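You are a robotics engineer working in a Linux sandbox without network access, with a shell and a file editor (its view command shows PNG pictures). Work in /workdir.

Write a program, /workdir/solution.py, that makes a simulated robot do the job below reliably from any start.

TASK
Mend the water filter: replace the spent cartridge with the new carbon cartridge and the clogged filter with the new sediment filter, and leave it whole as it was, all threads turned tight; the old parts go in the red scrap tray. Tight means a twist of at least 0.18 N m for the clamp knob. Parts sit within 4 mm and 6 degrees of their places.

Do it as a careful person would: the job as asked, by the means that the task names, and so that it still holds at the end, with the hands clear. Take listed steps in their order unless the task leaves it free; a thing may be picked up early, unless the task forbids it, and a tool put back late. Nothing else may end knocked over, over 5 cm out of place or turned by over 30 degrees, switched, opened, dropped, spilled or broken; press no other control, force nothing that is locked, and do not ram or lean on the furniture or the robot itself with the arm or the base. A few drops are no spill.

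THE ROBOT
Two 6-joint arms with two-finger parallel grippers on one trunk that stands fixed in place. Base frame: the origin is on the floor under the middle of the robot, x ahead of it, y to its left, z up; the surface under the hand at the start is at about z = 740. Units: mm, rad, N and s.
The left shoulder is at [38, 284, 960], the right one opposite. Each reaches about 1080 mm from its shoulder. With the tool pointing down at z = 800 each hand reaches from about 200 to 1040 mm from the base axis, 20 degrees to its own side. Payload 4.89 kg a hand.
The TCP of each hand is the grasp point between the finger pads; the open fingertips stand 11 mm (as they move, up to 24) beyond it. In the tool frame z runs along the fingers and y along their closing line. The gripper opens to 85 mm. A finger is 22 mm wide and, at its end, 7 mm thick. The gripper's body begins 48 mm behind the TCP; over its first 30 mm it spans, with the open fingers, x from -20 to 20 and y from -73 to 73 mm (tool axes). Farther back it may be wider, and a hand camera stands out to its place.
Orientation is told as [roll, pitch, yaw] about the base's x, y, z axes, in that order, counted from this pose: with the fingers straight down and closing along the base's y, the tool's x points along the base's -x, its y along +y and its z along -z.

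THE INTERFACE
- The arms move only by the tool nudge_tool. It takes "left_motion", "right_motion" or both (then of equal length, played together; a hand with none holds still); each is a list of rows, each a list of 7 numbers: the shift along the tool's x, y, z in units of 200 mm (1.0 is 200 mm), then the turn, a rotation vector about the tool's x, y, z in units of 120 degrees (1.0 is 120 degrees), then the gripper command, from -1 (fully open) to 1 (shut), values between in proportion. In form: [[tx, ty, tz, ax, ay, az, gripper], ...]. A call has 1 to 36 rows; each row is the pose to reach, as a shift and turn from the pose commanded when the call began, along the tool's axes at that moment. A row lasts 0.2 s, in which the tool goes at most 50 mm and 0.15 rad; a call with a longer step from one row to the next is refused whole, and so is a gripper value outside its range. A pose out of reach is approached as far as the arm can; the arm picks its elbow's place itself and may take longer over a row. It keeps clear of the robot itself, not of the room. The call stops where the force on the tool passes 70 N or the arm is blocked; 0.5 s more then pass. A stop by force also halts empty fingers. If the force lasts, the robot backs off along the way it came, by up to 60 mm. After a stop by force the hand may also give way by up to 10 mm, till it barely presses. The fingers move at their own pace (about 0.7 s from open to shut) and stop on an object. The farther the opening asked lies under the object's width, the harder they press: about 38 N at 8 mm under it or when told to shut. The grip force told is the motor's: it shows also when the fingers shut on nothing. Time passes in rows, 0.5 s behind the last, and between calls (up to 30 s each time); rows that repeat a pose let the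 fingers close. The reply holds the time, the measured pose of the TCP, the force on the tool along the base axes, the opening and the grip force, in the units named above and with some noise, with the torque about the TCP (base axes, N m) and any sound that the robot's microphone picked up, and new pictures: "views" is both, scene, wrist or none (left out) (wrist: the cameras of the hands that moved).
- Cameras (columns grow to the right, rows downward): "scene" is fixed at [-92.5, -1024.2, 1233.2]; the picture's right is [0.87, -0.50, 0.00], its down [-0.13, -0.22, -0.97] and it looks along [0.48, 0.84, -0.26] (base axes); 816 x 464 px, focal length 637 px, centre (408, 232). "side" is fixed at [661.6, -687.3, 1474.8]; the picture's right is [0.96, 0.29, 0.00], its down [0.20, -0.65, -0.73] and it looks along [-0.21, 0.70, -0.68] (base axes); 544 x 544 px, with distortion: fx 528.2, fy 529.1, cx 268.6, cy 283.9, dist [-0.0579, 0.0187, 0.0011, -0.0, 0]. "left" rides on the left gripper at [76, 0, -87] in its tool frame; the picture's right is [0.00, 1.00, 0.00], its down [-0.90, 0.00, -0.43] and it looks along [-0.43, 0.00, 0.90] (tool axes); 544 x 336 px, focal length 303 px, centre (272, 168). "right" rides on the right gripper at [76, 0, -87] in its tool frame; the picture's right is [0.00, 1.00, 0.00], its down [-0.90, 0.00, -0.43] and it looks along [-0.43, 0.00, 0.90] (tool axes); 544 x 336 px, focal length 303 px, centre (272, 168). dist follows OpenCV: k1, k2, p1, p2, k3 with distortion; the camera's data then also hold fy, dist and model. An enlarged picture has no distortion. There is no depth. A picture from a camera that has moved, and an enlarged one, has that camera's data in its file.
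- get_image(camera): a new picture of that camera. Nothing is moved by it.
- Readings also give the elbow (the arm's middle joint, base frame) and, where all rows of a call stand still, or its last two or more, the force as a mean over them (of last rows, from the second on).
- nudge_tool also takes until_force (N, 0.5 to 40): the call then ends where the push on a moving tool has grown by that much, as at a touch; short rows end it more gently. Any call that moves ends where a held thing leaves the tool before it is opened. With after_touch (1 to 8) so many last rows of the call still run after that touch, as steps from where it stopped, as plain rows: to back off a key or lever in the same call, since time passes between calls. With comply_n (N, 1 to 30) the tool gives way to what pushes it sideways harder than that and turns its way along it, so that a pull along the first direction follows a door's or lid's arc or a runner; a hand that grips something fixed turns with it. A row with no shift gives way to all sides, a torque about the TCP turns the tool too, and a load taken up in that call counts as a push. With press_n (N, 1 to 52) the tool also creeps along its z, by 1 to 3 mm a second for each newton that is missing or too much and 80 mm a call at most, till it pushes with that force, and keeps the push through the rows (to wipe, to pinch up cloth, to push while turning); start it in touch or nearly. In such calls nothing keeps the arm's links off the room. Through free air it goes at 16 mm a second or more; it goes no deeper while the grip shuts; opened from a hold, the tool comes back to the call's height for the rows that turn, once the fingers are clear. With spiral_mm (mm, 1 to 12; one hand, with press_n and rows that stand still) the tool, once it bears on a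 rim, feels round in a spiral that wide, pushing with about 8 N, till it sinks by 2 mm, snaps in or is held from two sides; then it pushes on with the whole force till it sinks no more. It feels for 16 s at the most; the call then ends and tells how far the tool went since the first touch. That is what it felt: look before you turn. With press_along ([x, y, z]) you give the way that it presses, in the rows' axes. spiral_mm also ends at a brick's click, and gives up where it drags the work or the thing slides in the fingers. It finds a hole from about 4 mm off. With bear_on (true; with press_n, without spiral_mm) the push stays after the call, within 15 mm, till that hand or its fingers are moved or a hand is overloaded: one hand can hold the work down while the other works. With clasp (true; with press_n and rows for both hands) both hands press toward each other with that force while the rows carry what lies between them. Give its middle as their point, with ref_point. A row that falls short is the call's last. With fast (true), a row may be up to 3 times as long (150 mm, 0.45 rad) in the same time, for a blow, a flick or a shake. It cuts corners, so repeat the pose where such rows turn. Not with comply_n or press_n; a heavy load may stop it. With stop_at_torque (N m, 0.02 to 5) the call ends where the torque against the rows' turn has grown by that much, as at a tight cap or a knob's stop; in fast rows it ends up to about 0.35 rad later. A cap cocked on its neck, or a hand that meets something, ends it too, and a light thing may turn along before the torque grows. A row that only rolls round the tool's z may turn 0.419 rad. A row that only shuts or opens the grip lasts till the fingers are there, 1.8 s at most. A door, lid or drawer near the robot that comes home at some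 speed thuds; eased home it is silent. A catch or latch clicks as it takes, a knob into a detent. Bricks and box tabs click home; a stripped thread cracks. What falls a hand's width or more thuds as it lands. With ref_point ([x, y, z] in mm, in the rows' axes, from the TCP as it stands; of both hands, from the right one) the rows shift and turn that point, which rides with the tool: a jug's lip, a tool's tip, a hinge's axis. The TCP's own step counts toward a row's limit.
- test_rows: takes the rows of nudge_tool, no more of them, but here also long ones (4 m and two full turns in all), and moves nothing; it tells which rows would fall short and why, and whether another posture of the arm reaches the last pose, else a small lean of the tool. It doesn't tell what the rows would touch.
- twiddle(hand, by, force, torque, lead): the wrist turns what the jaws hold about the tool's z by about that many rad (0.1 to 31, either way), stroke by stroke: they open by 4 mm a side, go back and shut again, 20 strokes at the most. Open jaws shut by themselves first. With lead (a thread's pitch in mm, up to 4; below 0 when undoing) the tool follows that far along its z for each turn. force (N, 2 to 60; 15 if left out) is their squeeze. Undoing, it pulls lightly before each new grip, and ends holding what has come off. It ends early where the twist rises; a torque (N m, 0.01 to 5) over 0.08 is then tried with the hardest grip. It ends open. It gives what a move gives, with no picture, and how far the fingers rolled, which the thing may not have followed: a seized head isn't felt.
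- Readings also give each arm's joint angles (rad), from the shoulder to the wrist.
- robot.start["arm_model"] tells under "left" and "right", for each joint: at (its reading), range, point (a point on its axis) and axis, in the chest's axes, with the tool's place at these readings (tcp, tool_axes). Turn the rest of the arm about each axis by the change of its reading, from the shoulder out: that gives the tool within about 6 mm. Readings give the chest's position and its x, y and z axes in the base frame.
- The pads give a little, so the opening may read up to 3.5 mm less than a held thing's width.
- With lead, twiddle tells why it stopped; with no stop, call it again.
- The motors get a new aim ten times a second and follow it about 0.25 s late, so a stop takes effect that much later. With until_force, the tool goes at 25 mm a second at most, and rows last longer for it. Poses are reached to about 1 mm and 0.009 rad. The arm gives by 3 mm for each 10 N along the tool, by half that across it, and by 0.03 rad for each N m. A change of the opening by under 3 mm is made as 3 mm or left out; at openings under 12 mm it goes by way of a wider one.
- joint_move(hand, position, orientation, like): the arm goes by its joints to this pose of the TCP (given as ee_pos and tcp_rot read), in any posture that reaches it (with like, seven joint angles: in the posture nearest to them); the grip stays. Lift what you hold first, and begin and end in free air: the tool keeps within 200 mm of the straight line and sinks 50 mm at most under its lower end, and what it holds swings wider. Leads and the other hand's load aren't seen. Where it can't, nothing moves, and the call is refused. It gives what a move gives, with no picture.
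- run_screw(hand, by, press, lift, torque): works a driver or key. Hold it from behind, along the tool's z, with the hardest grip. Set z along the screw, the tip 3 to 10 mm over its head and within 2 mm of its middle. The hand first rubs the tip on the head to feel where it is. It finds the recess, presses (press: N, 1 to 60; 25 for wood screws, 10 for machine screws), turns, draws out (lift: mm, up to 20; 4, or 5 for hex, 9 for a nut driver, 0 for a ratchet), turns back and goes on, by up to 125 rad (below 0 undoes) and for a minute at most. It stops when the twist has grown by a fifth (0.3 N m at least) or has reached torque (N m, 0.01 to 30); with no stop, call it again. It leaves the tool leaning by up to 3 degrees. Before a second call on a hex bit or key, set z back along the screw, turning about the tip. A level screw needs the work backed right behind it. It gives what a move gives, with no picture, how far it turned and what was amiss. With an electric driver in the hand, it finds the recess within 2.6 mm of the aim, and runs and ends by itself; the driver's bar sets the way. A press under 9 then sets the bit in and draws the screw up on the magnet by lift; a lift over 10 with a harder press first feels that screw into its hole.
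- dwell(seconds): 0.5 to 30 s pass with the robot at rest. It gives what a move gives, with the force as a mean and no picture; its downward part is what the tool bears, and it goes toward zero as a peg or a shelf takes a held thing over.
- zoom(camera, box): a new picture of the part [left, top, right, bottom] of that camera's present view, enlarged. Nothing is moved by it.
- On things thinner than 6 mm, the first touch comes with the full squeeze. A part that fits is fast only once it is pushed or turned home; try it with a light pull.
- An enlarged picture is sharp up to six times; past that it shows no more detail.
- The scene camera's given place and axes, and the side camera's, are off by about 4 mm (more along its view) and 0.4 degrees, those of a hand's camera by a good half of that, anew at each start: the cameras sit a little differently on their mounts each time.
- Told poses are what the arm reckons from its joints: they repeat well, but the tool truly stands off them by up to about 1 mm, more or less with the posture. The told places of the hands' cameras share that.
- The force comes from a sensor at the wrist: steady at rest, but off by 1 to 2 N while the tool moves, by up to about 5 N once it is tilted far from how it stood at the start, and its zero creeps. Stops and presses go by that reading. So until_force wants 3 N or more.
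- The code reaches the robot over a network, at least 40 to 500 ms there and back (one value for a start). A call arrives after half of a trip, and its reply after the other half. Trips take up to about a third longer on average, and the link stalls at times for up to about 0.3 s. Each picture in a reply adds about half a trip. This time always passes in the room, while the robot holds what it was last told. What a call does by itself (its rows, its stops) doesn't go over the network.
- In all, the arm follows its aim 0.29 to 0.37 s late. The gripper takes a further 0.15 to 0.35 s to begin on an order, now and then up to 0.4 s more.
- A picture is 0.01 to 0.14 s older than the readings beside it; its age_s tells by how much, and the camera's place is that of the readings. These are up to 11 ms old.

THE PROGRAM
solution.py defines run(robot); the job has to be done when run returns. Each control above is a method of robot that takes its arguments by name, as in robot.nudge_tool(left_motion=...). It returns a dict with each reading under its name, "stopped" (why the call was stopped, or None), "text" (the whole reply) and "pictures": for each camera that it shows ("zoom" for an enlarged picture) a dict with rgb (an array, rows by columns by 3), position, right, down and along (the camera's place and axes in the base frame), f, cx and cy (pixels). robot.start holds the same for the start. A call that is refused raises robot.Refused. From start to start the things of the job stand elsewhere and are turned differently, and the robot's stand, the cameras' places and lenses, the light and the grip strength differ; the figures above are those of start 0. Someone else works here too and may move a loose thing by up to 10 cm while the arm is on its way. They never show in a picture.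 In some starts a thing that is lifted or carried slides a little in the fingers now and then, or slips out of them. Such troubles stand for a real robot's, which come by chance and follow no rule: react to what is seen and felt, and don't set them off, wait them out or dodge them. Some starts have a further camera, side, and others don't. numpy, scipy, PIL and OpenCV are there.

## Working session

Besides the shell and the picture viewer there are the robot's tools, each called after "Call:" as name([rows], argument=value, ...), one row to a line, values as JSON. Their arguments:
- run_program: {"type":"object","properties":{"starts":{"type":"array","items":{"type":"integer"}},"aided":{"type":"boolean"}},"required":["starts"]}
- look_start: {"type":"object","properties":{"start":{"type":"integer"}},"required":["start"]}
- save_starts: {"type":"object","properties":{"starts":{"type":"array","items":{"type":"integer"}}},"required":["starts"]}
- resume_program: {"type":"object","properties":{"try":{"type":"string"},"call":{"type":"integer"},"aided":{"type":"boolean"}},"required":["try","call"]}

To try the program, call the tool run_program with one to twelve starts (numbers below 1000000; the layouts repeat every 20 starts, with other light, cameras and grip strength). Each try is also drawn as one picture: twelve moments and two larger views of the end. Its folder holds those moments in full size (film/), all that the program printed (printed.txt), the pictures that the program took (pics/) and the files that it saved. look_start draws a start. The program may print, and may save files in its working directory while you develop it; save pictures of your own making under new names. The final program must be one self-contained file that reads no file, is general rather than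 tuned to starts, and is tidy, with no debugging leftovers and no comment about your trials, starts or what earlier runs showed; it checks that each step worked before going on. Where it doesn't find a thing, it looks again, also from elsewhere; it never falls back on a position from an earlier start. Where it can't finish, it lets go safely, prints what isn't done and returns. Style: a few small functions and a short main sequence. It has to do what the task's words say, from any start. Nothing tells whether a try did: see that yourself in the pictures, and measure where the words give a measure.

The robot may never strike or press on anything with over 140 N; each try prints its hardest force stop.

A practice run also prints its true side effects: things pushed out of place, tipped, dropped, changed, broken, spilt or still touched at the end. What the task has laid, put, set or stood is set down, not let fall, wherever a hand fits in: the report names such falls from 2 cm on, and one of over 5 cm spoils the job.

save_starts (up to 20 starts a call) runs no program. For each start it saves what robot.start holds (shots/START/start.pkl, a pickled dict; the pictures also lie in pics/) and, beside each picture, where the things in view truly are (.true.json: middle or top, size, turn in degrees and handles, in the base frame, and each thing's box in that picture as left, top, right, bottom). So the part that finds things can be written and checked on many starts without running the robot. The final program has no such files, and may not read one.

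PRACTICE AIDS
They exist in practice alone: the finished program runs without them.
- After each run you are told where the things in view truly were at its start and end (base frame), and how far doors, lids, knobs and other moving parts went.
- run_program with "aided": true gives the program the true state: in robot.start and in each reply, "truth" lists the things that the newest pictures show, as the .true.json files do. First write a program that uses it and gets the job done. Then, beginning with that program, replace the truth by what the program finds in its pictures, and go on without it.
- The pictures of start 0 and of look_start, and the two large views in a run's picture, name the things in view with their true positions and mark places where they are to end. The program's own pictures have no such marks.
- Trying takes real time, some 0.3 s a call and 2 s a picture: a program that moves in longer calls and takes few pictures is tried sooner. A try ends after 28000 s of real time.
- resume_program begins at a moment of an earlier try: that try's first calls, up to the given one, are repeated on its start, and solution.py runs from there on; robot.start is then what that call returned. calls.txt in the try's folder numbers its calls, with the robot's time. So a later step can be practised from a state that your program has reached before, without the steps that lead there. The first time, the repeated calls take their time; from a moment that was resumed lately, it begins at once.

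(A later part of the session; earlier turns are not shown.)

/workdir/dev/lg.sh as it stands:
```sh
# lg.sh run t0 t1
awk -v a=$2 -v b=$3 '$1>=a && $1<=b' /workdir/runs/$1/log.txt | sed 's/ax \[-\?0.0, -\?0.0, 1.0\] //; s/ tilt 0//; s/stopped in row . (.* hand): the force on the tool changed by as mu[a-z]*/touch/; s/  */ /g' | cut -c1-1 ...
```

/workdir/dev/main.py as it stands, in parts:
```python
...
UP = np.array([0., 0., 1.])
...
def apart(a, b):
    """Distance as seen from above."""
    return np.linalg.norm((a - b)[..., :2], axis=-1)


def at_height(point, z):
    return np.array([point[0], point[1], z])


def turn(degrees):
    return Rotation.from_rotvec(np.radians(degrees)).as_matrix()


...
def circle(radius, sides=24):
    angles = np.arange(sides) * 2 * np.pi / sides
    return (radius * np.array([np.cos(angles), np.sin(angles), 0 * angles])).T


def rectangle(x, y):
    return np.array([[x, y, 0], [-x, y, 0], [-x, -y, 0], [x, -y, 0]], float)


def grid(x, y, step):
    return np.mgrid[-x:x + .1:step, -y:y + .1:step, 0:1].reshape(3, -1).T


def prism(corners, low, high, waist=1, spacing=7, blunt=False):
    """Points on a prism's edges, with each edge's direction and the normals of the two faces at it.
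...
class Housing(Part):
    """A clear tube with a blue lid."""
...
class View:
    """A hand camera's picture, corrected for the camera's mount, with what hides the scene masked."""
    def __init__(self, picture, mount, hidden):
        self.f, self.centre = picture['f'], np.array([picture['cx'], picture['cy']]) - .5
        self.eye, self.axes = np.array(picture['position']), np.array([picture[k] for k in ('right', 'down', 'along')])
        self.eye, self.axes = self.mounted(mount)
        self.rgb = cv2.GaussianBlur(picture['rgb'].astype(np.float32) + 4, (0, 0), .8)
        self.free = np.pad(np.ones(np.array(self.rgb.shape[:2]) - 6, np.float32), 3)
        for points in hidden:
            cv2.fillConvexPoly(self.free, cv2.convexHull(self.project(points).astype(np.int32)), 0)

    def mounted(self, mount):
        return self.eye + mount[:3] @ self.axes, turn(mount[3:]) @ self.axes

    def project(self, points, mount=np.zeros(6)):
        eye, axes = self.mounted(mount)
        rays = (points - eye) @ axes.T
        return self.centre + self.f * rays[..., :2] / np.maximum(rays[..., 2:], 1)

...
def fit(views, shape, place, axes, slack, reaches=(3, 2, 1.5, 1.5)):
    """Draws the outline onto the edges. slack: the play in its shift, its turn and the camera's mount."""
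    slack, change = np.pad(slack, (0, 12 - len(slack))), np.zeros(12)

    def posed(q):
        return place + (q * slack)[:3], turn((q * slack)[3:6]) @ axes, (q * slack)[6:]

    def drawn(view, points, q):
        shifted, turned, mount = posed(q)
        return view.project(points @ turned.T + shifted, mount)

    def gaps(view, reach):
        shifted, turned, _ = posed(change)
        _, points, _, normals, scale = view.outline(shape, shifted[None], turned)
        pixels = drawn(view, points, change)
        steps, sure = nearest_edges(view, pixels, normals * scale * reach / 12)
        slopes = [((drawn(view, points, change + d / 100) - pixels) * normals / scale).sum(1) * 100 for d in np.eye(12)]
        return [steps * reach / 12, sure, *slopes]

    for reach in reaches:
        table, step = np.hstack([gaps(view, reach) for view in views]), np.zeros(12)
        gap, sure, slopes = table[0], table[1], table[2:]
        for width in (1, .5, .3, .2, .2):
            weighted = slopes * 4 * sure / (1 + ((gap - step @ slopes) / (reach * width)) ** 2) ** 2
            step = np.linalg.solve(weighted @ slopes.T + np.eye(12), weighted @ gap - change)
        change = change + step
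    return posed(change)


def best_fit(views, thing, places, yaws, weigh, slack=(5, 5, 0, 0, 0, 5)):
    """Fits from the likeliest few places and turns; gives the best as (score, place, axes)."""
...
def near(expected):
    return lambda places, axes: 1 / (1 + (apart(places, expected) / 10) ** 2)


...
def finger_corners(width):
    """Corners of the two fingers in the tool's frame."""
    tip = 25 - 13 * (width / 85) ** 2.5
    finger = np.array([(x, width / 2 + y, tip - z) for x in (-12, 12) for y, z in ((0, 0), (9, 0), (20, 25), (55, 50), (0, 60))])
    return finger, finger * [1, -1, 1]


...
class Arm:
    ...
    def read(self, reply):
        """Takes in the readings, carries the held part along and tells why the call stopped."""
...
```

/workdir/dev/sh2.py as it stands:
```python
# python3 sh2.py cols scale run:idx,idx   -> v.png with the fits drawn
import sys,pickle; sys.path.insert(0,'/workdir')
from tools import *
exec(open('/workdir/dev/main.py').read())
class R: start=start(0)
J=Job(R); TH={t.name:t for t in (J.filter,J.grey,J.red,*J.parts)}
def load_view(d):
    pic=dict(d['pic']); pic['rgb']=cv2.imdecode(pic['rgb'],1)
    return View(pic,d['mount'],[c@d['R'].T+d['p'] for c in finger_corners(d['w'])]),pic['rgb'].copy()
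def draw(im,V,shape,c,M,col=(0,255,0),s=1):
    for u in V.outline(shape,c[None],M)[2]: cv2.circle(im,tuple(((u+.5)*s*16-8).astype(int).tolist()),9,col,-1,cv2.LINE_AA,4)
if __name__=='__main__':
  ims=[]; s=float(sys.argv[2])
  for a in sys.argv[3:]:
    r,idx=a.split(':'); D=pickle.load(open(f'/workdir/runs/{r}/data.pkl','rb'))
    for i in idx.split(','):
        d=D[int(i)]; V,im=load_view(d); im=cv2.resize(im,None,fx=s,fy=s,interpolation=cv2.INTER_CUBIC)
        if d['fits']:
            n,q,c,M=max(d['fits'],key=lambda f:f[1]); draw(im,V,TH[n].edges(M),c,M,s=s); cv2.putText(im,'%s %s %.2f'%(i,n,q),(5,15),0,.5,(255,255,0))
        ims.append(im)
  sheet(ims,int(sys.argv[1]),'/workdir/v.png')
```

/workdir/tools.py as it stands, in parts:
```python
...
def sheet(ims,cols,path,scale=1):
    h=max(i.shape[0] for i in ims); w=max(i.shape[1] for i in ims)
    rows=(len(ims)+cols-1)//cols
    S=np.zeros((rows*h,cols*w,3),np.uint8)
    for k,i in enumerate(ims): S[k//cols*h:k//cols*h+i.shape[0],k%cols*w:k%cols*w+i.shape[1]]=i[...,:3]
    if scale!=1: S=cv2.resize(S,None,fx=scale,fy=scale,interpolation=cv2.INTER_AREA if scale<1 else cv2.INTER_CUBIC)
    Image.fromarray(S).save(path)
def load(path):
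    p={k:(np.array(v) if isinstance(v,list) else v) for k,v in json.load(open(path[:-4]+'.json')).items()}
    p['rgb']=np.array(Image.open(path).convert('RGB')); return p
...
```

```bash
cd /workdir/dev; cat > t25.py <<'E'
import sys; sys.argv=['x','']
exec(open("t20.py").read().rsplit("if __name__",1)[0])
def tr(d):
    T={t['name']:t for t in d['truth'] or []}; t=T.get('water filter')
    return (at_height(np.array(t['centre'],float)+turn(UP*t['yaw'])@[-32.5,0,0],782),t['yaw'],T) if t else (None,None,T)
def cases2(pat='02[12]_*'):
  for f in sorted(glob.glob('../runs/%s/data.pkl'%pat)):
    D=pickle.load(open(f,'rb'))
    for i,d in enumerate(D):
        if d['cam']=='left' and len(d['fits'])==1 and d['fits'][0][0]=='water filter' and d['w']<59 and d['mount'].any():
            c,yaw,T=tr(d)
            if c is None: continue
            held=[n for n,t in T.items() if np.linalg.norm(np.array(t['centre'])-d['p'])<60]
            n=sum(apart(p,d['known']['water filter'][0])<6 for k,(p,a) in d['known'].items() if p is not None and k!='water filter')
            yield f.split('/')[2],i,d,c,yaw,n
if __name__=='__main__':
  res={}
  for r,i,d,c,yaw,n in cases2():
    res.setdefault(n,[]).append((*(d['fits'][0][2]-c)[:2],d['fits'][0][1]))
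    if n==3: print(r,i,yaw,np.round(res[n][-1],2))
  for k,v in sorted(res.items()): v=np.array(v); print(k,len(v),'mean',v.mean(0).round(2),'sd',v.std(0).round(2),'max',np.abs(v).max(0).round(2))
E
python3 t25.py; python3 sh2.py 2 1.5 022_start37:86 022_start31:81 022_start35:64,59
```

```text
Traceback (most recent call last):
  File "/workdir/dev/t25.py", line 18, in <module>
    for r,i,d,c,yaw,n in cases2():
                         ~~~~~~^^
  File "/workdir/dev/t25.py", line 13, in cases2
    held=[n for n,t in T.items() if np.linalg.norm(np.array(t['centre'])-d['p'])<60]
                                                            ~^^^^^^^^^^
KeyError: 'centre'
```

View /workdir/v.png

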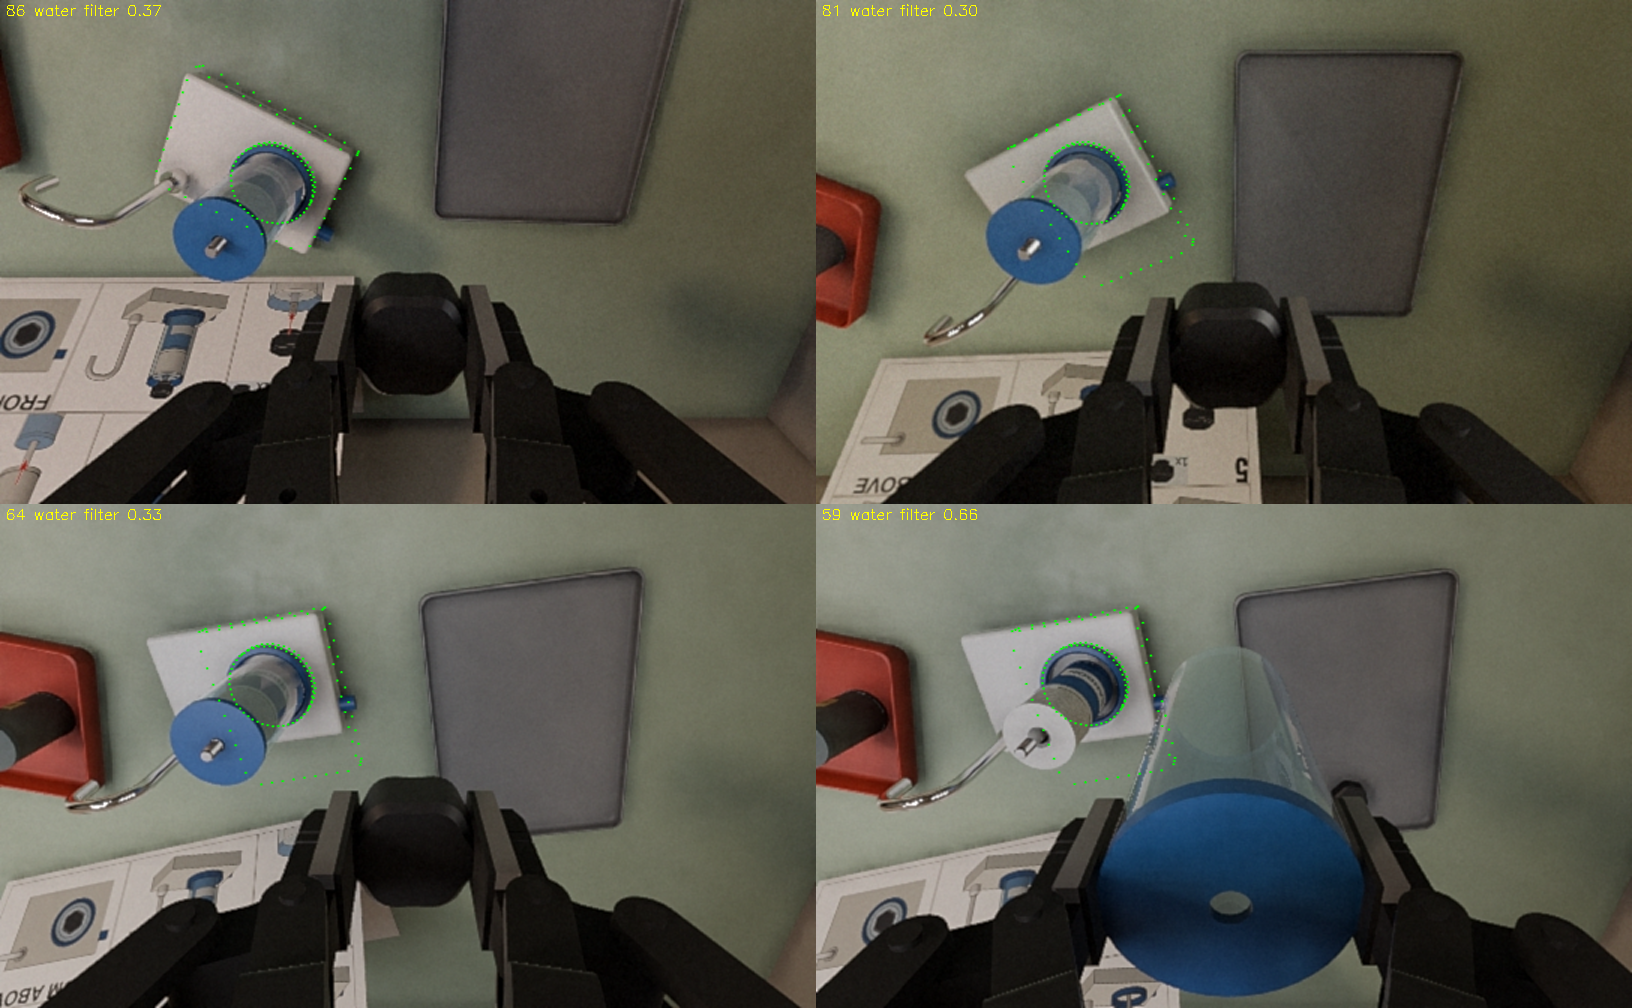

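```bash
cd /workdir/dev; sed -i "/held=\[n for/d" t25.py; sed -i "s/if n==3: print(r,i,yaw,np.round(res\[n\]\[-1\],2))/if n==0: print(r,i,yaw,round((heading(d['fits'][0][3])-yaw+180)%360-180,1),np.round(res[n][-1],2))/" t25.py; python3 t25.py;  python3 sh2.py 2 1.5 022_start31:0,1 022_start35:0,1; ls ../runs | cut -d_ -f1 | uniq -c | tail -9
```

```text
021_start10 44 -128.0 -0.2 [-0.48 -0.86  0.73]
021_start10 50 -128.0 -0.1 [-0.99 -0.33  0.49]
021_start12 74 -107.0 0.4 [-0.5   0.24  0.55]
021_start14 72 -136.0 -0.1 [ 0.23 -2.23  0.49]
021_start15 49 -79.0 91.2 [-0.98  1.06  0.59]
021_start19 44 -66.0 0.3 [0.08 0.11 0.72]
021_start19 50 -66.0 0.1 [-0.29  1.13  0.6 ]
021_start5 44 -117.0 -0.1 [ 0.84 -0.95  0.54]
021_start5 50 -117.0 0.0 [-2.3   0.74  0.55]
021_start6 49 -119.0 0.1 [-0.06  0.49  0.75]
021_start6 55 -119.0 0.1 [0.32 1.24 0.56]
021_start9 61 -100.0 -0.2 [ 0.48 -0.27  0.65]
021_start9 67 -100.0 0.5 [0.42 0.13 0.5 ]
022_start20 44 -76.0 -0.3 [-1.6   2.39  0.53]
022_start26 44 -119.0 -1.5 [-1.85  1.01  0.56]
022_start30 44 -128.0 0.1 [ 2.24 -0.7   0.53]
022_start31 44 -66.0 88.7 [0.19 1.29 0.5 ]
022_start32 44 -107.0 0.1 [ 0.38 -0.99  0.51]
022_start33 47 -62.0 0.1 [1.05 2.31 0.58]
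022_start35 44 -79.0 91.3 [-2.32  3.37  0.55]
022_start36 44 -119.0 -0.1 [-0.6   1.34  0.49]
022_start37 48 -120.0 -0.6 [-1.14  3.52  0.58]
022_start39 44 -66.0 0.1 [-0.37 -1.48  0.58]
0 23 mean [-0.31  0.55  0.57] sd [1.07 1.44 0.08] max [2.32 3.52 0.75]
1 20 mean [-0.44  0.06  0.61] sd [1.41 1.55 0.08] max [3.07 2.82 0.81]
2 17 mean [-0.62  0.34  0.61] sd [1.36 1.64 0.06] max [2.41 3.45 0.68]
3 25 mean [-0.29 -0.12  0.41] sd [1.5  1.49 0.1 ] max [3.51 2.96 0.6 ]
4 1 mean [ 0.41 -0.11  0.49] sd [0. 0. 0.] max [0.41 0.11 0.49]
      1 014
      1 015
     10 016
      8 017
      1 018
      2 019
     10 020
      8 021
     10 022
```

View /workdir/v.png

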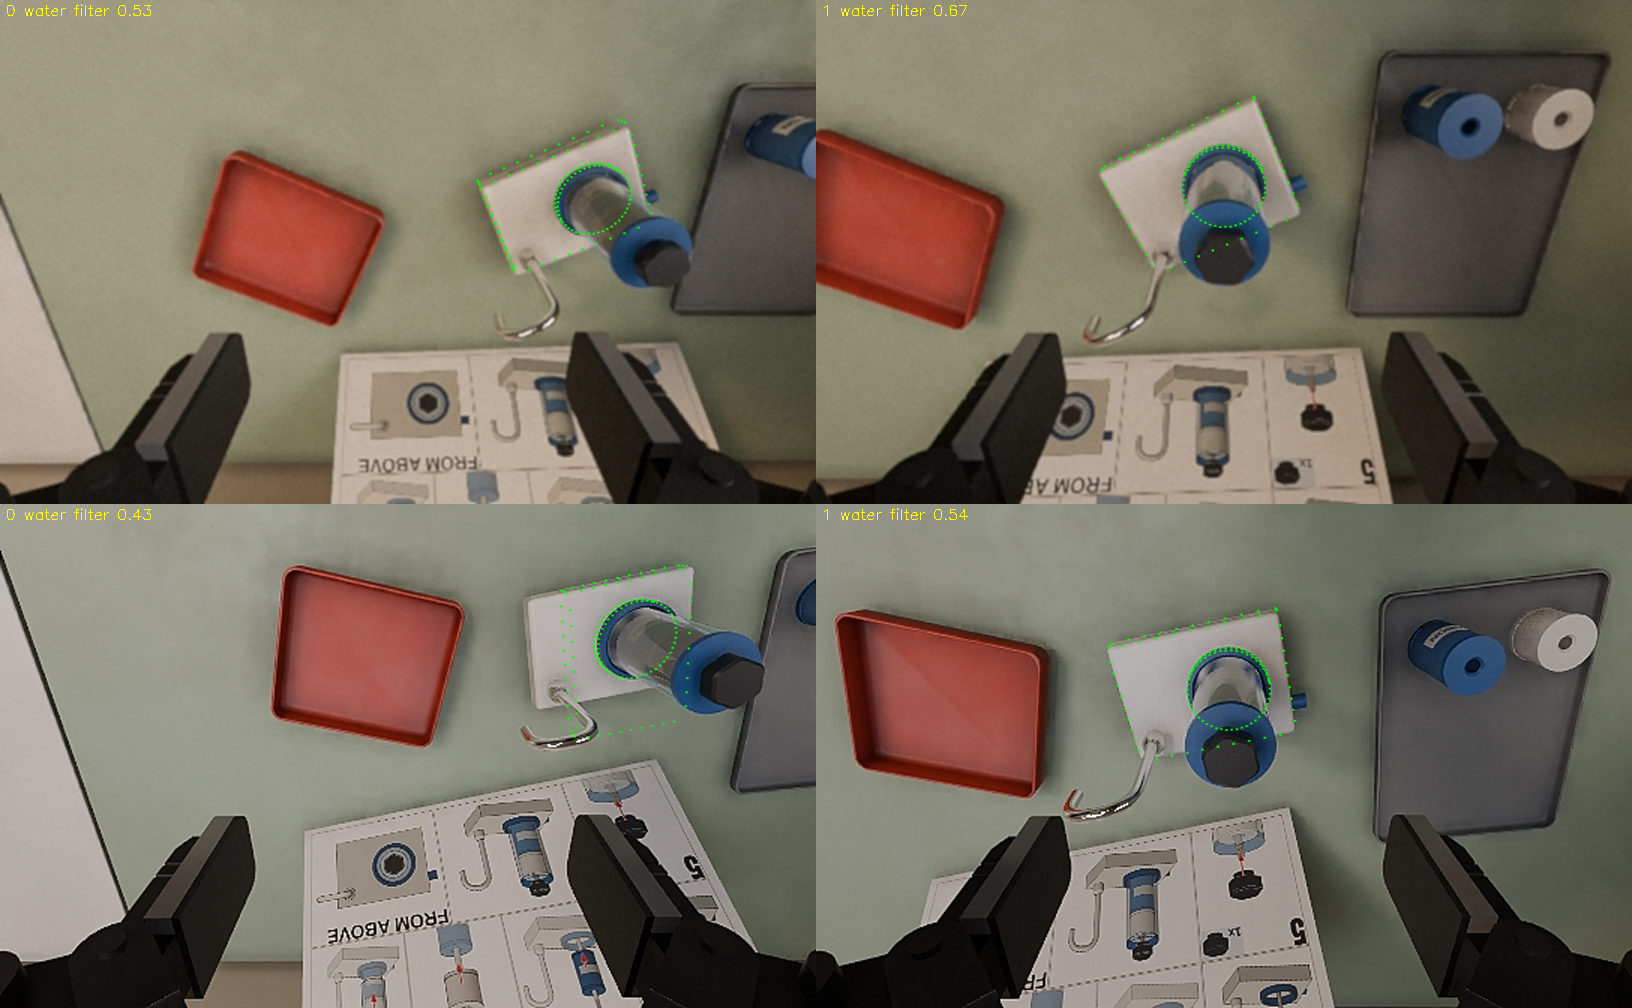

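```bash
cd /workdir/dev; cat > t26.py <<'E'
import sys; sys.argv=['x','']
exec(open("t25.py").read().rsplit("if __name__",1)[0])
def view(d,mount,hid=()):
    pic=dict(d['pic']); pic['rgb']=cv2.imdecode(pic['rgb'],1)
    return View(pic,mount,[k@d['R'].T+d['p'] for k in finger_corners(d['w'])]+list(hid))
def runs(pat='02[12]_*'):
  for f in sorted(glob.glob('../runs/%s/data.pkl'%pat)):
    D=pickle.load(open(f,'rb'))
    k=[i for i,d in enumerate(D) if d['cam']=='left' and d['mount'].any()][0]
    checks=[]
    for i,d in enumerate(D):
        if d['cam']=='left' and len(d['fits'])==1 and d['fits'][0][0]=='water filter' and d['w']<59 and d['mount'].any():
            c,yaw,T=tr(d)
            if c is None: continue
            K=d['known']; hid=[TH[n].body@a.T+p for n,(p,a) in K.items() if p is not None and TH[n] in J.parts and (apart(p,K['water filter'][0])<6 or np.linalg.norm(p-d['p'])<45)]
            checks.append((d,c,yaw,hid))
    yield f.split('/')[2],D,k,checks
if __name__=='__main__':
  for r,D,k,checks in runs():
    print(r,D[k]['mount'].round(2),[(d['fits'][0][2]-c)[:2].round(1).tolist() for d,c,_,_ in checks])
E
python3 t26.py
```

```text
021_start10 [-1.48 -1.34 -0.88 -0.02 -0.08 -0.14] [[-0.5, -0.9], [-1.0, -0.3], [-1.0, -1.0], [-2.4, 0.6], [-2.2, 0.2], [-2.7, 0.9], [-1.8, -0.4], [-3.5, 0.5]]
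021_start12 [-0.37 -0.25 -3.84  0.09 -0.1   0.08] [[-0.5, 0.2], [0.7, -0.7], [-0.1, 0.2], [0.2, 0.3], [1.0, -0.4], [0.4, -0.1], [0.3, 0.6]]
021_start14 [ 0.38 -1.37 -3.32  0.2  -0.29  0.09] [[0.6, -2.2], [-0.5, -1.5], [0.2, -2.2], [-0.9, -1.1], [0.8, -2.8], [0.9, -2.9]]
021_start15 [ 0.4   0.02 -1.38  0.09  0.03  0.16] [[-1.0, 1.1], [-0.0, -0.6], [-0.2, -1.1], [-1.4, 0.7], [-1.2, 1.9]]
021_start19 [-0.95 -0.09 -5.72  0.    0.    0.18] [[0.1, 0.1], [-0.3, 1.1], [-0.3, 0.2], [0.5, -0.6], [0.6, 0.3], [0.6, -0.9]]
021_start5 [ 2.19 -2.62 -4.79 -0.18 -0.25  0.33] [[0.8, -0.9], [-2.3, 0.7], [-2.3, 1.3], [-1.6, 1.4], [-2.1, 0.9]]
021_start6 [ 0.09 -1.82 -0.76  0.09 -0.11 -0.03] [[-0.1, 0.5], [0.3, 1.2], [0.2, 0.3]]
021_start9 [ 0.92  0.47  0.44 -0.07 -0.05 -0.21] [[0.7, -0.8], [0.5, -0.3], [0.4, 0.1], [0.7, -0.4], [-1.4, 1.0], [1.3, -0.5]]
022_start20 [-1.36  0.37 -2.82  0.2  -0.1  -0.05] [[-1.6, 2.4], [0.2, -2.5], [-1.3, -0.5], [-0.7, -0.7]]
022_start26 [ 1.03  0.74 -2.02  0.24 -0.08  0.31] [[-1.8, 1.0], [-1.5, 0.1], [-2.4, 0.9], [-0.6, -1.5]]
022_start30 [ 0.65  0.87  1.65  0.21 -0.02 -0.  ] [[2.2, -0.7], [3.1, -1.7], [2.2, -1.1], [2.3, -0.6]]
022_start31 [-1.31  0.18 -2.8   0.02 -0.11 -0.05] [[0.2, 1.3], [-1.5, 2.8], [-1.7, 2.6], [-1.1, 1.2]]
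022_start32 [-0.61  1.59 -2.36  0.15 -0.02  0.02] [[0.4, -1.0], [1.0, -0.9], [0.9, -1.6], [1.0, -2.0]]
022_start33 [ 0.43  1.56 -0.81  0.18 -0.15  0.29] [[1.1, 2.3], [1.8, 0.7], [1.8, 0.5], [2.7, 0.7]]
022_start35 [-1.62  2.43  0.01  0.39 -0.11 -0.11] [[-2.3, 3.4], [-2.1, 2.6], [-1.3, 1.2], [-1.3, 2.3]]
022_start36 [ 0.12  0.88 -0.48  0.01 -0.09  0.03] [[-0.6, 1.3], [-1.7, 2.6], [-1.4, 2.4], [-1.8, 1.7]]
022_start37 [-0.8   4.38 -7.11  0.04  0.01  0.01] [[-1.1, 3.5], [-1.9, 2.3], [-1.8, 3.4], [-1.9, 3.0]]
022_start39 [ 0.7  -0.09 -3.41  0.19 -0.09  0.15] [[-0.4, -1.5], [-0.5, -2.2], [-0.2, -2.3], [-0.3, -2.6]]
```

```bash
cd /workdir/dev; cat > t27.py <<'E'
import sys; sys.argv=['x','']
exec(open("t26.py").read().rsplit("if __name__",1)[0])
lid=Housing.lid.copy(); lid[0]+=UP*116
ring=prism(circle(35.7), -11, -1.5); rect=prism(rectangle(74.7, 54.7) + [21.7, 0, 0], -42, -14.4); rtop=prism(rectangle(74.7, 54.7) + [21.7, 0, 0], -14.4, -14.4)
S=[5,5,0,0,0,3,2,2,2,.3,.3,.3]
VAR={'lid':(5,lid,S),'lid+far':(7,lid,S),'lid+ring':(5,np.hstack([lid,ring]),S),'lid+base':(5,np.hstack([lid,ring,rect]),S),'all':(7,np.hstack([lid,ring,rect]),S),'lid+ring+far':(7,np.hstack([lid,ring]),S)}
def one(x):
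    r,D,k,checks=x; out={}
    c0,yaw,_=tr(D[k-1]); A=turn(UP*yaw)
    for name,(n,shape,slack) in VAR.items():
        V=[view(d,np.zeros(6)) for d in D[k-n+1:k+1]] if 0 else [view(d,np.zeros(6)) for d in D[k-n:k]]
        p,a,m=fit(V,shape,D[k-6]['fits'][0][2],A,slack,(8,6,4,2.5,1.5,1.5))
        e=[]
        for d,c,y,hid in checks[:4]:
            q,pp,_=best_fit([view(d,m,hid)],J.filter,c+[.7,.7,0]+grid(6,6,1.5),[turn(UP*y)],near(c)); e.append((pp-c)[:2])
        out[name]=((p-c0)[:2],np.array(e),m)
    return out
if __name__=='__main__':
    R=list(runs()); R=[(r,D[:k+1],k,c) for r,D,k,c in R]
    with Pool(2) as P: O=P.map(one,R)
    for name in VAR:
        e=np.vstack([o[name][1] for o in O]); rel=np.vstack([o[name][1]-o[name][0] for o in O]); l=np.array([o[name][0] for o in O]); m=np.array([o[name][2] for o in O])
        print('%-13s lid'%name,l.mean(0).round(1),l.std(0).round(2),'check',e.mean(0).round(1),e.std(0).round(2),'rel',rel.mean(0).round(1),rel.std(0).round(2),np.linalg.norm(rel,axis=1).max().round(1),'mount',m.mean(0).round(1),m.std(0).round(2))
E
time python3 t27.py
```

```text
lid           lid [-0.1 -0. ] [0.63 0.71] check [-0.  0.] [1.15 1.29] rel [0.1 0.1] [1.04 1.02] 3.1 mount [-0.1  0.3 -2.3  0.1 -0.1  0.1] [0.99 1.41 2.25 0.15 0.1  0.15]
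lid+far       lid [-0.1 -0. ] [0.64 0.68] check [-0. -0.] [1.1  1.23] rel [ 0.1 -0. ] [1.01 1.02] 3.3 mount [-0.   0.4 -2.3  0.1 -0.1  0.1] [1.01 1.52 2.3  0.15 0.13 0.15]
lid+ring      lid [-0.2 -0.1] [0.66 0.76] check [-0.1  0.1] [1.18 1.3 ] rel [0.1 0.2] [1.03 0.92] 3.4 mount [-0.1  0.4 -2.   0.1 -0.1  0.1] [1.   1.6  2.22 0.14 0.13 0.17]
lid+base      lid [-0.2 -0.1] [0.69 0.8 ] check [-0.2  0.2] [1.09 1.31] rel [-0.   0.3] [0.93 0.97] 3.3 mount [-0.2  0.6 -1.7  0.  -0.1  0. ] [0.99 1.63 2.19 0.13 0.13 0.16]
all           lid [-0.2 -0.1] [0.69 0.79] check [-0.2  0.2] [1.11 1.33] rel [-0.   0.3] [0.98 0.97] 3.6 mount [-0.2  0.7 -1.8  0.  -0.1  0. ] [1.01 1.6  2.19 0.13 0.15 0.17]
lid+ring+far  lid [-0.2 -0.1] [0.68 0.77] check [-0.1  0.1] [1.1  1.21] rel [0.1 0.2] [0.98 0.89] 4.0 mount [-0.2  0.5 -2.   0.1 -0.1  0.1] [1.   1.62 2.3  0.13 0.14 0.17]
real	0m14.184s
user	0m23.636s
sys	0m0.860s
```

```bash
cd /workdir/dev; python3 - <<'E'
s=open('main.py').read()
s=s.replace("self.eye, self.axes = self.mounted(mount)","self.eye, self.axes, self.f = self.mounted(mount)")
s=s.replace("return self.eye + mount[:3] @ self.axes, turn(mount[3:]) @ self.axes","return self.eye + mount[:3] @ self.axes, turn(mount[3:6]) @ self.axes, self.f * (1 + mount[6])")
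s=s.replace("mount=np.zeros(6)):\n        eye, axes = self.mounted(mount)","mount=np.zeros(7)):\n        eye, axes, f = self.mounted(mount)")
s=s.replace("return self.centre + self.f * rays","return self.centre + f * rays")
s=s.replace("(0, 12 - len(slack))), np.zeros(12)","(0, 13 - len(slack))), np.zeros(13)").replace("np.eye(12)","np.eye(13)").replace("np.zeros(12)","np.zeros(13)").replace("np.zeros(6)","np.zeros(7)")
open('main_f.py','w').write(s)
E
cat > t28.py <<'E'
import sys; sys.argv=['x','']
exec(open("t26.py").read().rsplit("if __name__",1)[0])
exec(open('main_f.py').read())
lid=Housing.lid.copy(); lid[0]+=UP*116
ring=prism(circle(35.7), -11, -1.5); rect=prism(rectangle(74.7, 54.7) + [21.7, 0, 0], -42, -14.4)
S=[5,5,0,0,0,3,2,2,2,.3,.3,.3]
VAR={'lid':(5,lid,S),'lid f':(5,lid,S+[.01]),'lid+far f':(7,lid,S+[.01]),'lid+ring f':(5,np.hstack([lid,ring]),S+[.01]),'lid+base f':(5,np.hstack([lid,ring,rect]),S+[.01]),'all f':(7,np.hstack([lid,ring,rect]),S+[.01]),'lid+ring+far f':(7,np.hstack([lid,ring]),S+[.01])}
def one(x):
    r,D,k,checks=x; out={}
    c0,yaw,_=tr(D[k-1]); A=turn(UP*yaw)
    for name,(n,shape,slack) in VAR.items():
        V=[view(d,np.zeros(7)) for d in D[k-n:k]]
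        p,a,m=fit(V,shape,D[k-6]['fits'][0][2],A,slack,(8,6,4,2.5,1.5,1.5))
        e=[]
        for d,c,y,hid in checks[:4]:
            q,pp,_=best_fit([view(d,m,hid)],J.filter,c+[.7,.7,0]+grid(6,6,1.5),[turn(UP*y)],near(c)); e.append((pp-c)[:2])
        out[name]=((p-c0)[:2],np.array(e),m*[1,1,1,1,1,1,100])
    return out
if __name__=='__main__':
    R=list(runs()); R=[(r,D[:k+1],k,c) for r,D,k,c in R]
    with Pool(2) as P: O=P.map(one,R)
    for name in VAR:
        e=np.vstack([o[name][1] for o in O]); rel=np.vstack([o[name][1]-o[name][0] for o in O]); l=np.array([o[name][0] for o in O]); m=np.array([o[name][2] for o in O])
        print('%-13s lid'%name,l.mean(0).round(1),l.std(0).round(2),'check',e.mean(0).round(1),e.std(0).round(2),'rel',rel.mean(0).round(1),rel.std(0).round(2),np.linalg.norm(rel,axis=1).max().round(1),'mount',m.mean(0).round(1),m.std(0).round(2))
    for (r,*_),o in zip(R,O): print(r,o['lid'][0].round(1),(o['lid'][1]-o['lid'][0]).round(1).tolist(),o['all f'][2].round(1))
E
time python3 t28.py
```

```text
lid           lid [-0.1 -0. ] [0.63 0.71] check [-0.  0.] [1.15 1.29] rel [0.1 0.1] [1.04 1.02] 3.1 mount [-0.1  0.3 -2.3  0.1 -0.1  0.1  0. ] [0.99 1.41 2.25 0.15 0.1  0.15 0.  ]
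lid f         lid [-0.1 -0. ] [0.64 0.7 ] check [-0.1 -0.2] [1.16 1.41] rel [-0.  -0.1] [1.09 1.07] 3.2 mount [-0.1  0.3 -1.3  0.1 -0.1  0.1 -0.4] [0.99 1.43 1.07 0.14 0.09 0.16 0.57]
lid+far f     lid [-0.1 -0. ] [0.63 0.72] check [-0.2 -0.4] [1.12 1.09] rel [-0.1 -0.4] [0.98 0.88] 3.2 mount [-0.   0.3 -0.8  0.1 -0.1  0.1 -0.7] [0.98 1.51 1.17 0.15 0.13 0.15 0.51]
lid+ring f    lid [-0.2 -0.1] [0.66 0.76] check [ 0.  -0.1] [1.02 1.16] rel [0.2 0. ] [0.86 0.83] 2.6 mount [-0.2  0.2 -1.3  0.1 -0.1  0.1 -0.3] [0.99 1.57 1.34 0.14 0.12 0.17 0.44]
lid+base f    lid [-0.2 -0.1] [0.69 0.8 ] check [-0.2  0.3] [1.07 1.18] rel [-0.   0.3] [0.89 0.89] 3.2 mount [-0.2  0.6 -1.8  0.  -0.1  0.   0.1] [1.03 1.64 1.29 0.13 0.12 0.17 0.43]
all f         lid [-0.2 -0.1] [0.69 0.8 ] check [-0.3  0.2] [1.08 1.29] rel [-0.1  0.3] [0.86 0.92] 3.3 mount [-0.2  0.6 -1.5  0.  -0.1  0.  -0.1] [1.   1.62 1.57 0.12 0.15 0.17 0.33]
lid+ring+far f lid [-0.2 -0.1] [0.67 0.76] check [-0.1  0.1] [1.02 1.21] rel [0.1 0.2] [0.84 0.87] 3.2 mount [-0.2  0.3 -1.3  0.1 -0.1  0.1 -0.3] [1.01 1.57 1.47 0.14 0.15 0.18 0.39]
021_start10 [-0.5 -0.9] [[-0.0, -0.0], [-1.8, 1.6], [-0.5, -0.5], [-2.1, 1.5]] [-1.8 -1.8 -1.3  0.1 -0.2 -0.1  0.3]
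021_start12 [ 0.4 -0.4] [[-0.5, 0.0], [-0.0, -0.3], [0.1, -0.2], [0.1, 0.2]] [-0.1 -0.5 -2.6  0.2  0.   0.  -0.6]
021_start14 [-0.2 -1.4] [[-0.3, -1.1], [1.2, 0.6], [0.0, -0.8], [0.6, -1.4]] [-0.5 -0.6 -1.6 -0.  -0.4  0.1 -0.3]
021_start15 [-0.6 -0.4] [[0.8, -0.5], [0.7, -0.2], [0.8, -0.8], [1.1, -0.8]] [ 0.4  1.1 -1.2 -0.2  0.1  0.1  0.1]
021_start19 [ 0.4 -0. ] [[-0.2, 0.3], [-0.9, 2.1], [-0.3, 0.1], [0.0, -0.3]] [-0.9 -0.4 -4.6  0.1  0.   0.1 -0.3]
021_start5 [-0.4 -0.3] [[0.6, -0.3], [-1.9, 2.3], [-0.9, 0.8], [-1.7, 2.0]] [ 1.5 -2.3 -2.9 -0.3 -0.4  0.3 -0.5]
021_start6 [-0.2  0.3] [[0.2, -0.1], [0.5, 0.5], [1.0, 0.1]] [ 0.2 -1.6 -0.2  0.  -0.1 -0.1 -0.2]
021_start9 [0.3 0.2] [[0.5, -1.0], [0.3, -0.5], [1.5, -0.1], [0.3, -0.7]] [ 0.4  0.8  0.4 -0.1 -0.2 -0.2  0.1]
022_start20 [-0.2  0.5] [[-0.1, -1.3], [-0.2, -2.6], [-0.5, -1.1], [0.0, -1.7]] [-2.1  0.2 -2.5  0.2 -0.3 -0.   0. ]
022_start26 [-1.1 -0.2] [[-0.5, -0.2], [-1.0, 0.6], [-0.7, 0.4], [-2.2, 1.1]] [ 0.5  1.2 -1.6  0.1 -0.2  0.3  0.2]
022_start30 [ 1.1 -0.4] [[0.9, 0.5], [1.0, 0.2], [-0.7, 1.8], [0.9, 0.4]] [ 0.3  1.6  1.7  0.  -0.  -0.1  0.1]
022_start31 [-0.1  0.8] [[0.5, 0.2], [0.6, -0.0], [0.9, -0.1], [1.2, -1.3]] [-0.6  0.6 -2.  -0.   0.1 -0.3 -0.1]
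022_start32 [-0.6 -0.6] [[1.6, -0.0], [2.1, -0.4], [2.1, -0.2], [2.2, -0.3]] [-1.2  2.1 -1.6 -0.  -0.1 -0.1 -0.1]
022_start33 [1.  0.9] [[-0.8, 3.0], [0.7, 0.3], [-0.5, 0.6], [0.8, -0.3]] [ 1.4  2.2 -0.9 -0.   0.1  0.3  0.5]
022_start35 [-1.4  0.3] [[1.2, -0.0], [1.1, -0.2], [1.7, -0.6], [2.2, -0.6]] [-1.5  3.2  0.2  0.2 -0.  -0.2  0.2]
022_start36 [-0.3  1.1] [[-0.9, 0.8], [0.4, 0.1], [0.2, 0.9], [0.9, -0.4]] [-0.2  0.9 -0.   0.  -0.2  0.1  0. ]
022_start37 [0.3 1. ] [[-1.4, 2.2], [-0.3, -0.2], [-0.3, 0.1], [-2.3, 2.2]] [-0.8  4.  -4.3  0.1 -0.  -0.  -0.9]
022_start39 [-0.6 -1.2] [[-0.4, 1.0], [0.3, -1.0], [-0.8, 1.0], [0.8, -1.4]] [ 0.8  0.5 -2.9  0.1 -0.1  0.2  0.2]
real	0m18.189s
user	0m28.549s
sys	0m0.752s
```

```bash
cd /workdir/dev; cat > t29.py <<'E'
import sys; pat=sys.argv[1]; sys.argv=['x','']
exec(open("t25.py").read().rsplit("if __name__",1)[0])
for f in sorted(glob.glob('../runs/%s/data.pkl'%pat)):
    D=pickle.load(open(f,'rb')); last=None; s=f.split('/')[2]
    for i,d in enumerate(D):
        c,y,T=tr(d)
        if c is None: continue
        if last is None: last=(c,y,i)
        if apart(c,last[0])>1.5 or abs(y-last[1])>1: s+=' | #%d-%d %s %+d (%s)'%(last[2],i,(c-last[0])[:2].round().tolist(),y-last[1],d['fits'][0][0][:7] if d['fits'] else ''); last=(c,y,i)
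        else: last=(*last[:2],i)
    print(s)
E
python3 t29.py '022_*';  python3 t29.py '01[67]_*'; sh lg.sh 022_start20 85 340; sed -n 60,75p ../runs/022_start20/calls.txt | cut -c1-200
```

```text
022_start20 | #47-48 [-2.0, 5.0] -6 (carbon )
022_start26
022_start30
022_start31 | #73-74 [-1.0, 2.0] +1 (housing)
022_start32
022_start33
022_start35 | #46-47 [-1.0, 1.0] -1 (carbon ) | #47-48 [-1.0, 1.0] -1 (carbon ) | #66-67 [0.0, 2.0] +0 (clamp k)
022_start36 | #52-53 [1.0, 2.0] +2 (sedimen) | #55-56 [-3.0, 4.0] +3 (sedimen) | #56-57 [2.0, -0.0] -1 (sedimen) | #72-73 [1.0, 1.0] +1 (housing)
022_start37 | #50-51 [2.0, 1.0] +1 (carbon ) | #87-88 [-2.0, 3.0] +3 (clamp k)
022_start39
016_start21
016_start22
016_start23
016_start24
016_start26
016_start34
016_start35
016_start37
016_start38
016_start39
017_start22
017_start26
017_start27
017_start28
017_start29
017_start35
017_start37 | #57-58 [2.0, 2.0] +2 (sedimen) | #60-61 [-2.0, 3.0] +2 (sedimen)
017_start39
 92.3 took clamp knob [552.0, 23.8, 925.7] w 30.8 F [-1.0, -1.6, 0.8]
 290.9 stop left it has come off its thread and is still held [551.7, 24.3, 940.5] [0.0, 0.0, -0.3]
 297.6 #27 grey tray q 0.7 [621.5, 284.41, 754.0] err [1.5, 1.4, 0.0]
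 297.6 pose [695.64, 297.86, 778.5] heading -12.0 room 36.54
 301.1 #28 clamp knob q 0.56 [695.94, 298.52, 865.94] err [1.0, 0.6, -0.6] tilt 1
 301.1 #28 slide clamp knob top over tcp -7.56 z 865.94 err [-0.8, -0.2, -0.6] tilt 1
 308.1 stop left touch [695.6, 297.9, 773.6] [0.2, 0.1, 1.0]
 314.1 #29 clamp knob q 0.9 [695.2, 298.46, 767.05] err [-0.8, 0.5, 0.5]
 314.1 BROUGHT clamp knob [695.2, 298.46, 767.05]
 314.1 pose [551.93, 23.99, 878.0] heading -16.34 room 40.8
 319.5 #30 housing q 0.77 [552.34, 23.9, 898.0] err [-0.7, -0.1, 0.0]
 319.5 pose [552.34, 23.9, 878.0] heading -12.17 room 36.38
 331.1 took housing [551.9, 23.4, 878.3] w 58.0 F [0.0, 0.0, 0.5]
60 228.3 s twiddle
61 290.9 s twiddle
62 292.6 s nudge_tool
63 293.6 s nudge_tool
64 297.6 s nudge_tool
65 297.8 s get_image
66 299.8 s nudge_tool
67 301.1 s nudge_tool
68 301.4 s get_image
69 303.6 s nudge_tool
70 305.7 s nudge_tool
71 308.1 s nudge_tool
72 309.7 s nudge_tool
73 311.4 s nudge_tool
74 313.1 s nudge_tool
75 314.1 s nudge_tool
```

```bash
cd /workdir/dev; for r in 016 017 021 022; do echo $r; grep -h "water filter q" ../runs/${r}_*/log.txt | awk '$1>340' | grep -o "err \[[^]]*\]" | tr -d 'er[],' | awk '{n++; x+=$1; y+=$2; xx+=$1*$1; yy+=$2*$2} END {print n, x/n, y/n, sqrt(xx/n), sqrt(yy/n)}'; done; diff <(sed -n '/^def prism/,/^class Thing/p;/^def agreement/,/^def search/p;/self.filter = /p;/base = /p;/def confirm/,/def calibrate/p' ../runs/017_start22/solution.py) <(sed -n '/^def prism/,/^class Thing/p;/^def agreement/,/^def search/p;/self.filter = /p;/base = /p;/def confirm/,/def calibrate/p' main.py) | grep '^<' | cut -c1-170
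```

```text
016
33 -0.0757576 -0.0606061 1.33223 0.974835
017
37 -7.56757 -22.4622 26.214 80.7303
021
61 -0.306557 -0.142623 1.07772 0.96979
022
41 -0.331707 0.55122 1.55501 1.93693
< def prism(corners, low, high, waist=1):
<     """Points on a prism's edges, with each edge's direction and the normals of the two faces at it."""
<     rims = [(corners + s * side + z * UP, along, out, way * up) for s in shares for z, way in ((low, -1), (high, 1))]
<     walls = [(corners * waist + z * UP, up, out, np.roll(out, 1, 0)) for z in np.arange(low + 4, high - 3, 7)]
<     owner, _, pixels, normals, scale = view.outline(thing.shape, places, axes)
<     a, b, c, d = (sample(view.rgb, pixels + k * step) for k in (-3, -1, 1, 3))
<     edge = contrast(b, c) - (contrast(a, b) + contrast(c, d)) / 2
< def best_fit(view, thing, places, yaws, weigh, slack=(5, 5, 0)):
<     scores, fits = np.array([agreement(view, thing, places, axes, 2) for axes in yaws]) * weigh(places), []
<         place, axes, _ = fit([view], thing.shape, places[j], yaws[i], [*slack, 0, 0, 5 * (len(yaws) > 1)])
<         fits.append(((agreement(view, thing, place[None], axes) * weigh(place[None]))[0], place, axes))
<     return lambda places: 1 / (1 + (apart(places, expected) / 10) ** 2)
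< def search(view, thing, places, yaws):
<     def confirm(self, view, thing):
<         yaws = [thing.axes @ yaw for yaw in (thing.yaws if thing is self.knob else [STRAIGHT])]
<         score, place, axes = best_fit(view, thing, thing.place + grid(6, 6, 1.5), yaws, near(thing.place))
<     def best_pose(self, view, thing, area):
<         guesses = [search(view, thing, area + UP * height, yaws) for height, yaws in thing.poses()]
<             guesses.append(best_fit(view, thing, heights, thing.yaws, near(self.filter.place)))
<         """Looks where the thing was last, then over the table; a second, closer look has to agree."""
<         lookouts = [np.array([x, y * arm.side, TABLE]) for x in (560, 680, 420) for y in (180, 20, 340)]
<             lookouts.insert(0, thing.place)
<             view = arm.look_down_on(lookout, TABLE + 380)
<             score, place, _ = self.best_pose(view, thing, grid(300, 400, 4) + [560, 160 * arm.side, 0])
<                 view = self.look_at(arm, thing, place)
<                 score, again, axes = self.best_pose(view, thing, at_height(place, 0) + grid(30, 30, 2))
<                 if score > 1.3 * SEEN and apart(again, place) < 20:
<     def look_at(self, arm, thing, place):
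<         """A near view of the thing, past the hand's load and past what is on the rod."""
<             return arm.look_down_on(place, TABLE + 250)
<         return arm.look_down_on(place + aside, TABLE + 330, [part for part in self.parts if self.on_rod(part)])
<         if not self.confirm(self.look_at(arm, thing, thing.place), thing):
```

```bash
cd /workdir/dev; cat > t30.py <<'E'
import sys; sys.argv=['x','']
exec(open("t26.py").read().rsplit("if __name__",1)[0])
ims=[]
for r,D,k,checks in runs('022_start[23][0576]'):
    if r[-2:] not in ('20','37'): continue
    for d,c,y,hid in checks[:4]:
        V=view(d,d['mount'],hid); im=cv2.resize(cv2.imdecode(d['pic']['rgb'],1),None,fx=4,fy=4,interpolation=cv2.INTER_CUBIC)
        draw(im,V,J.filter.shape,d['fits'][0][2],d['fits'][0][3],s=4)
        ims.append(cv2.getRectSubPix(im,(420,420),tuple(map(float,V.project(c)*4))))
sheet(ims,4,'/workdir/v.png')
E
python3 t30.py
```

```text
(no output)
```

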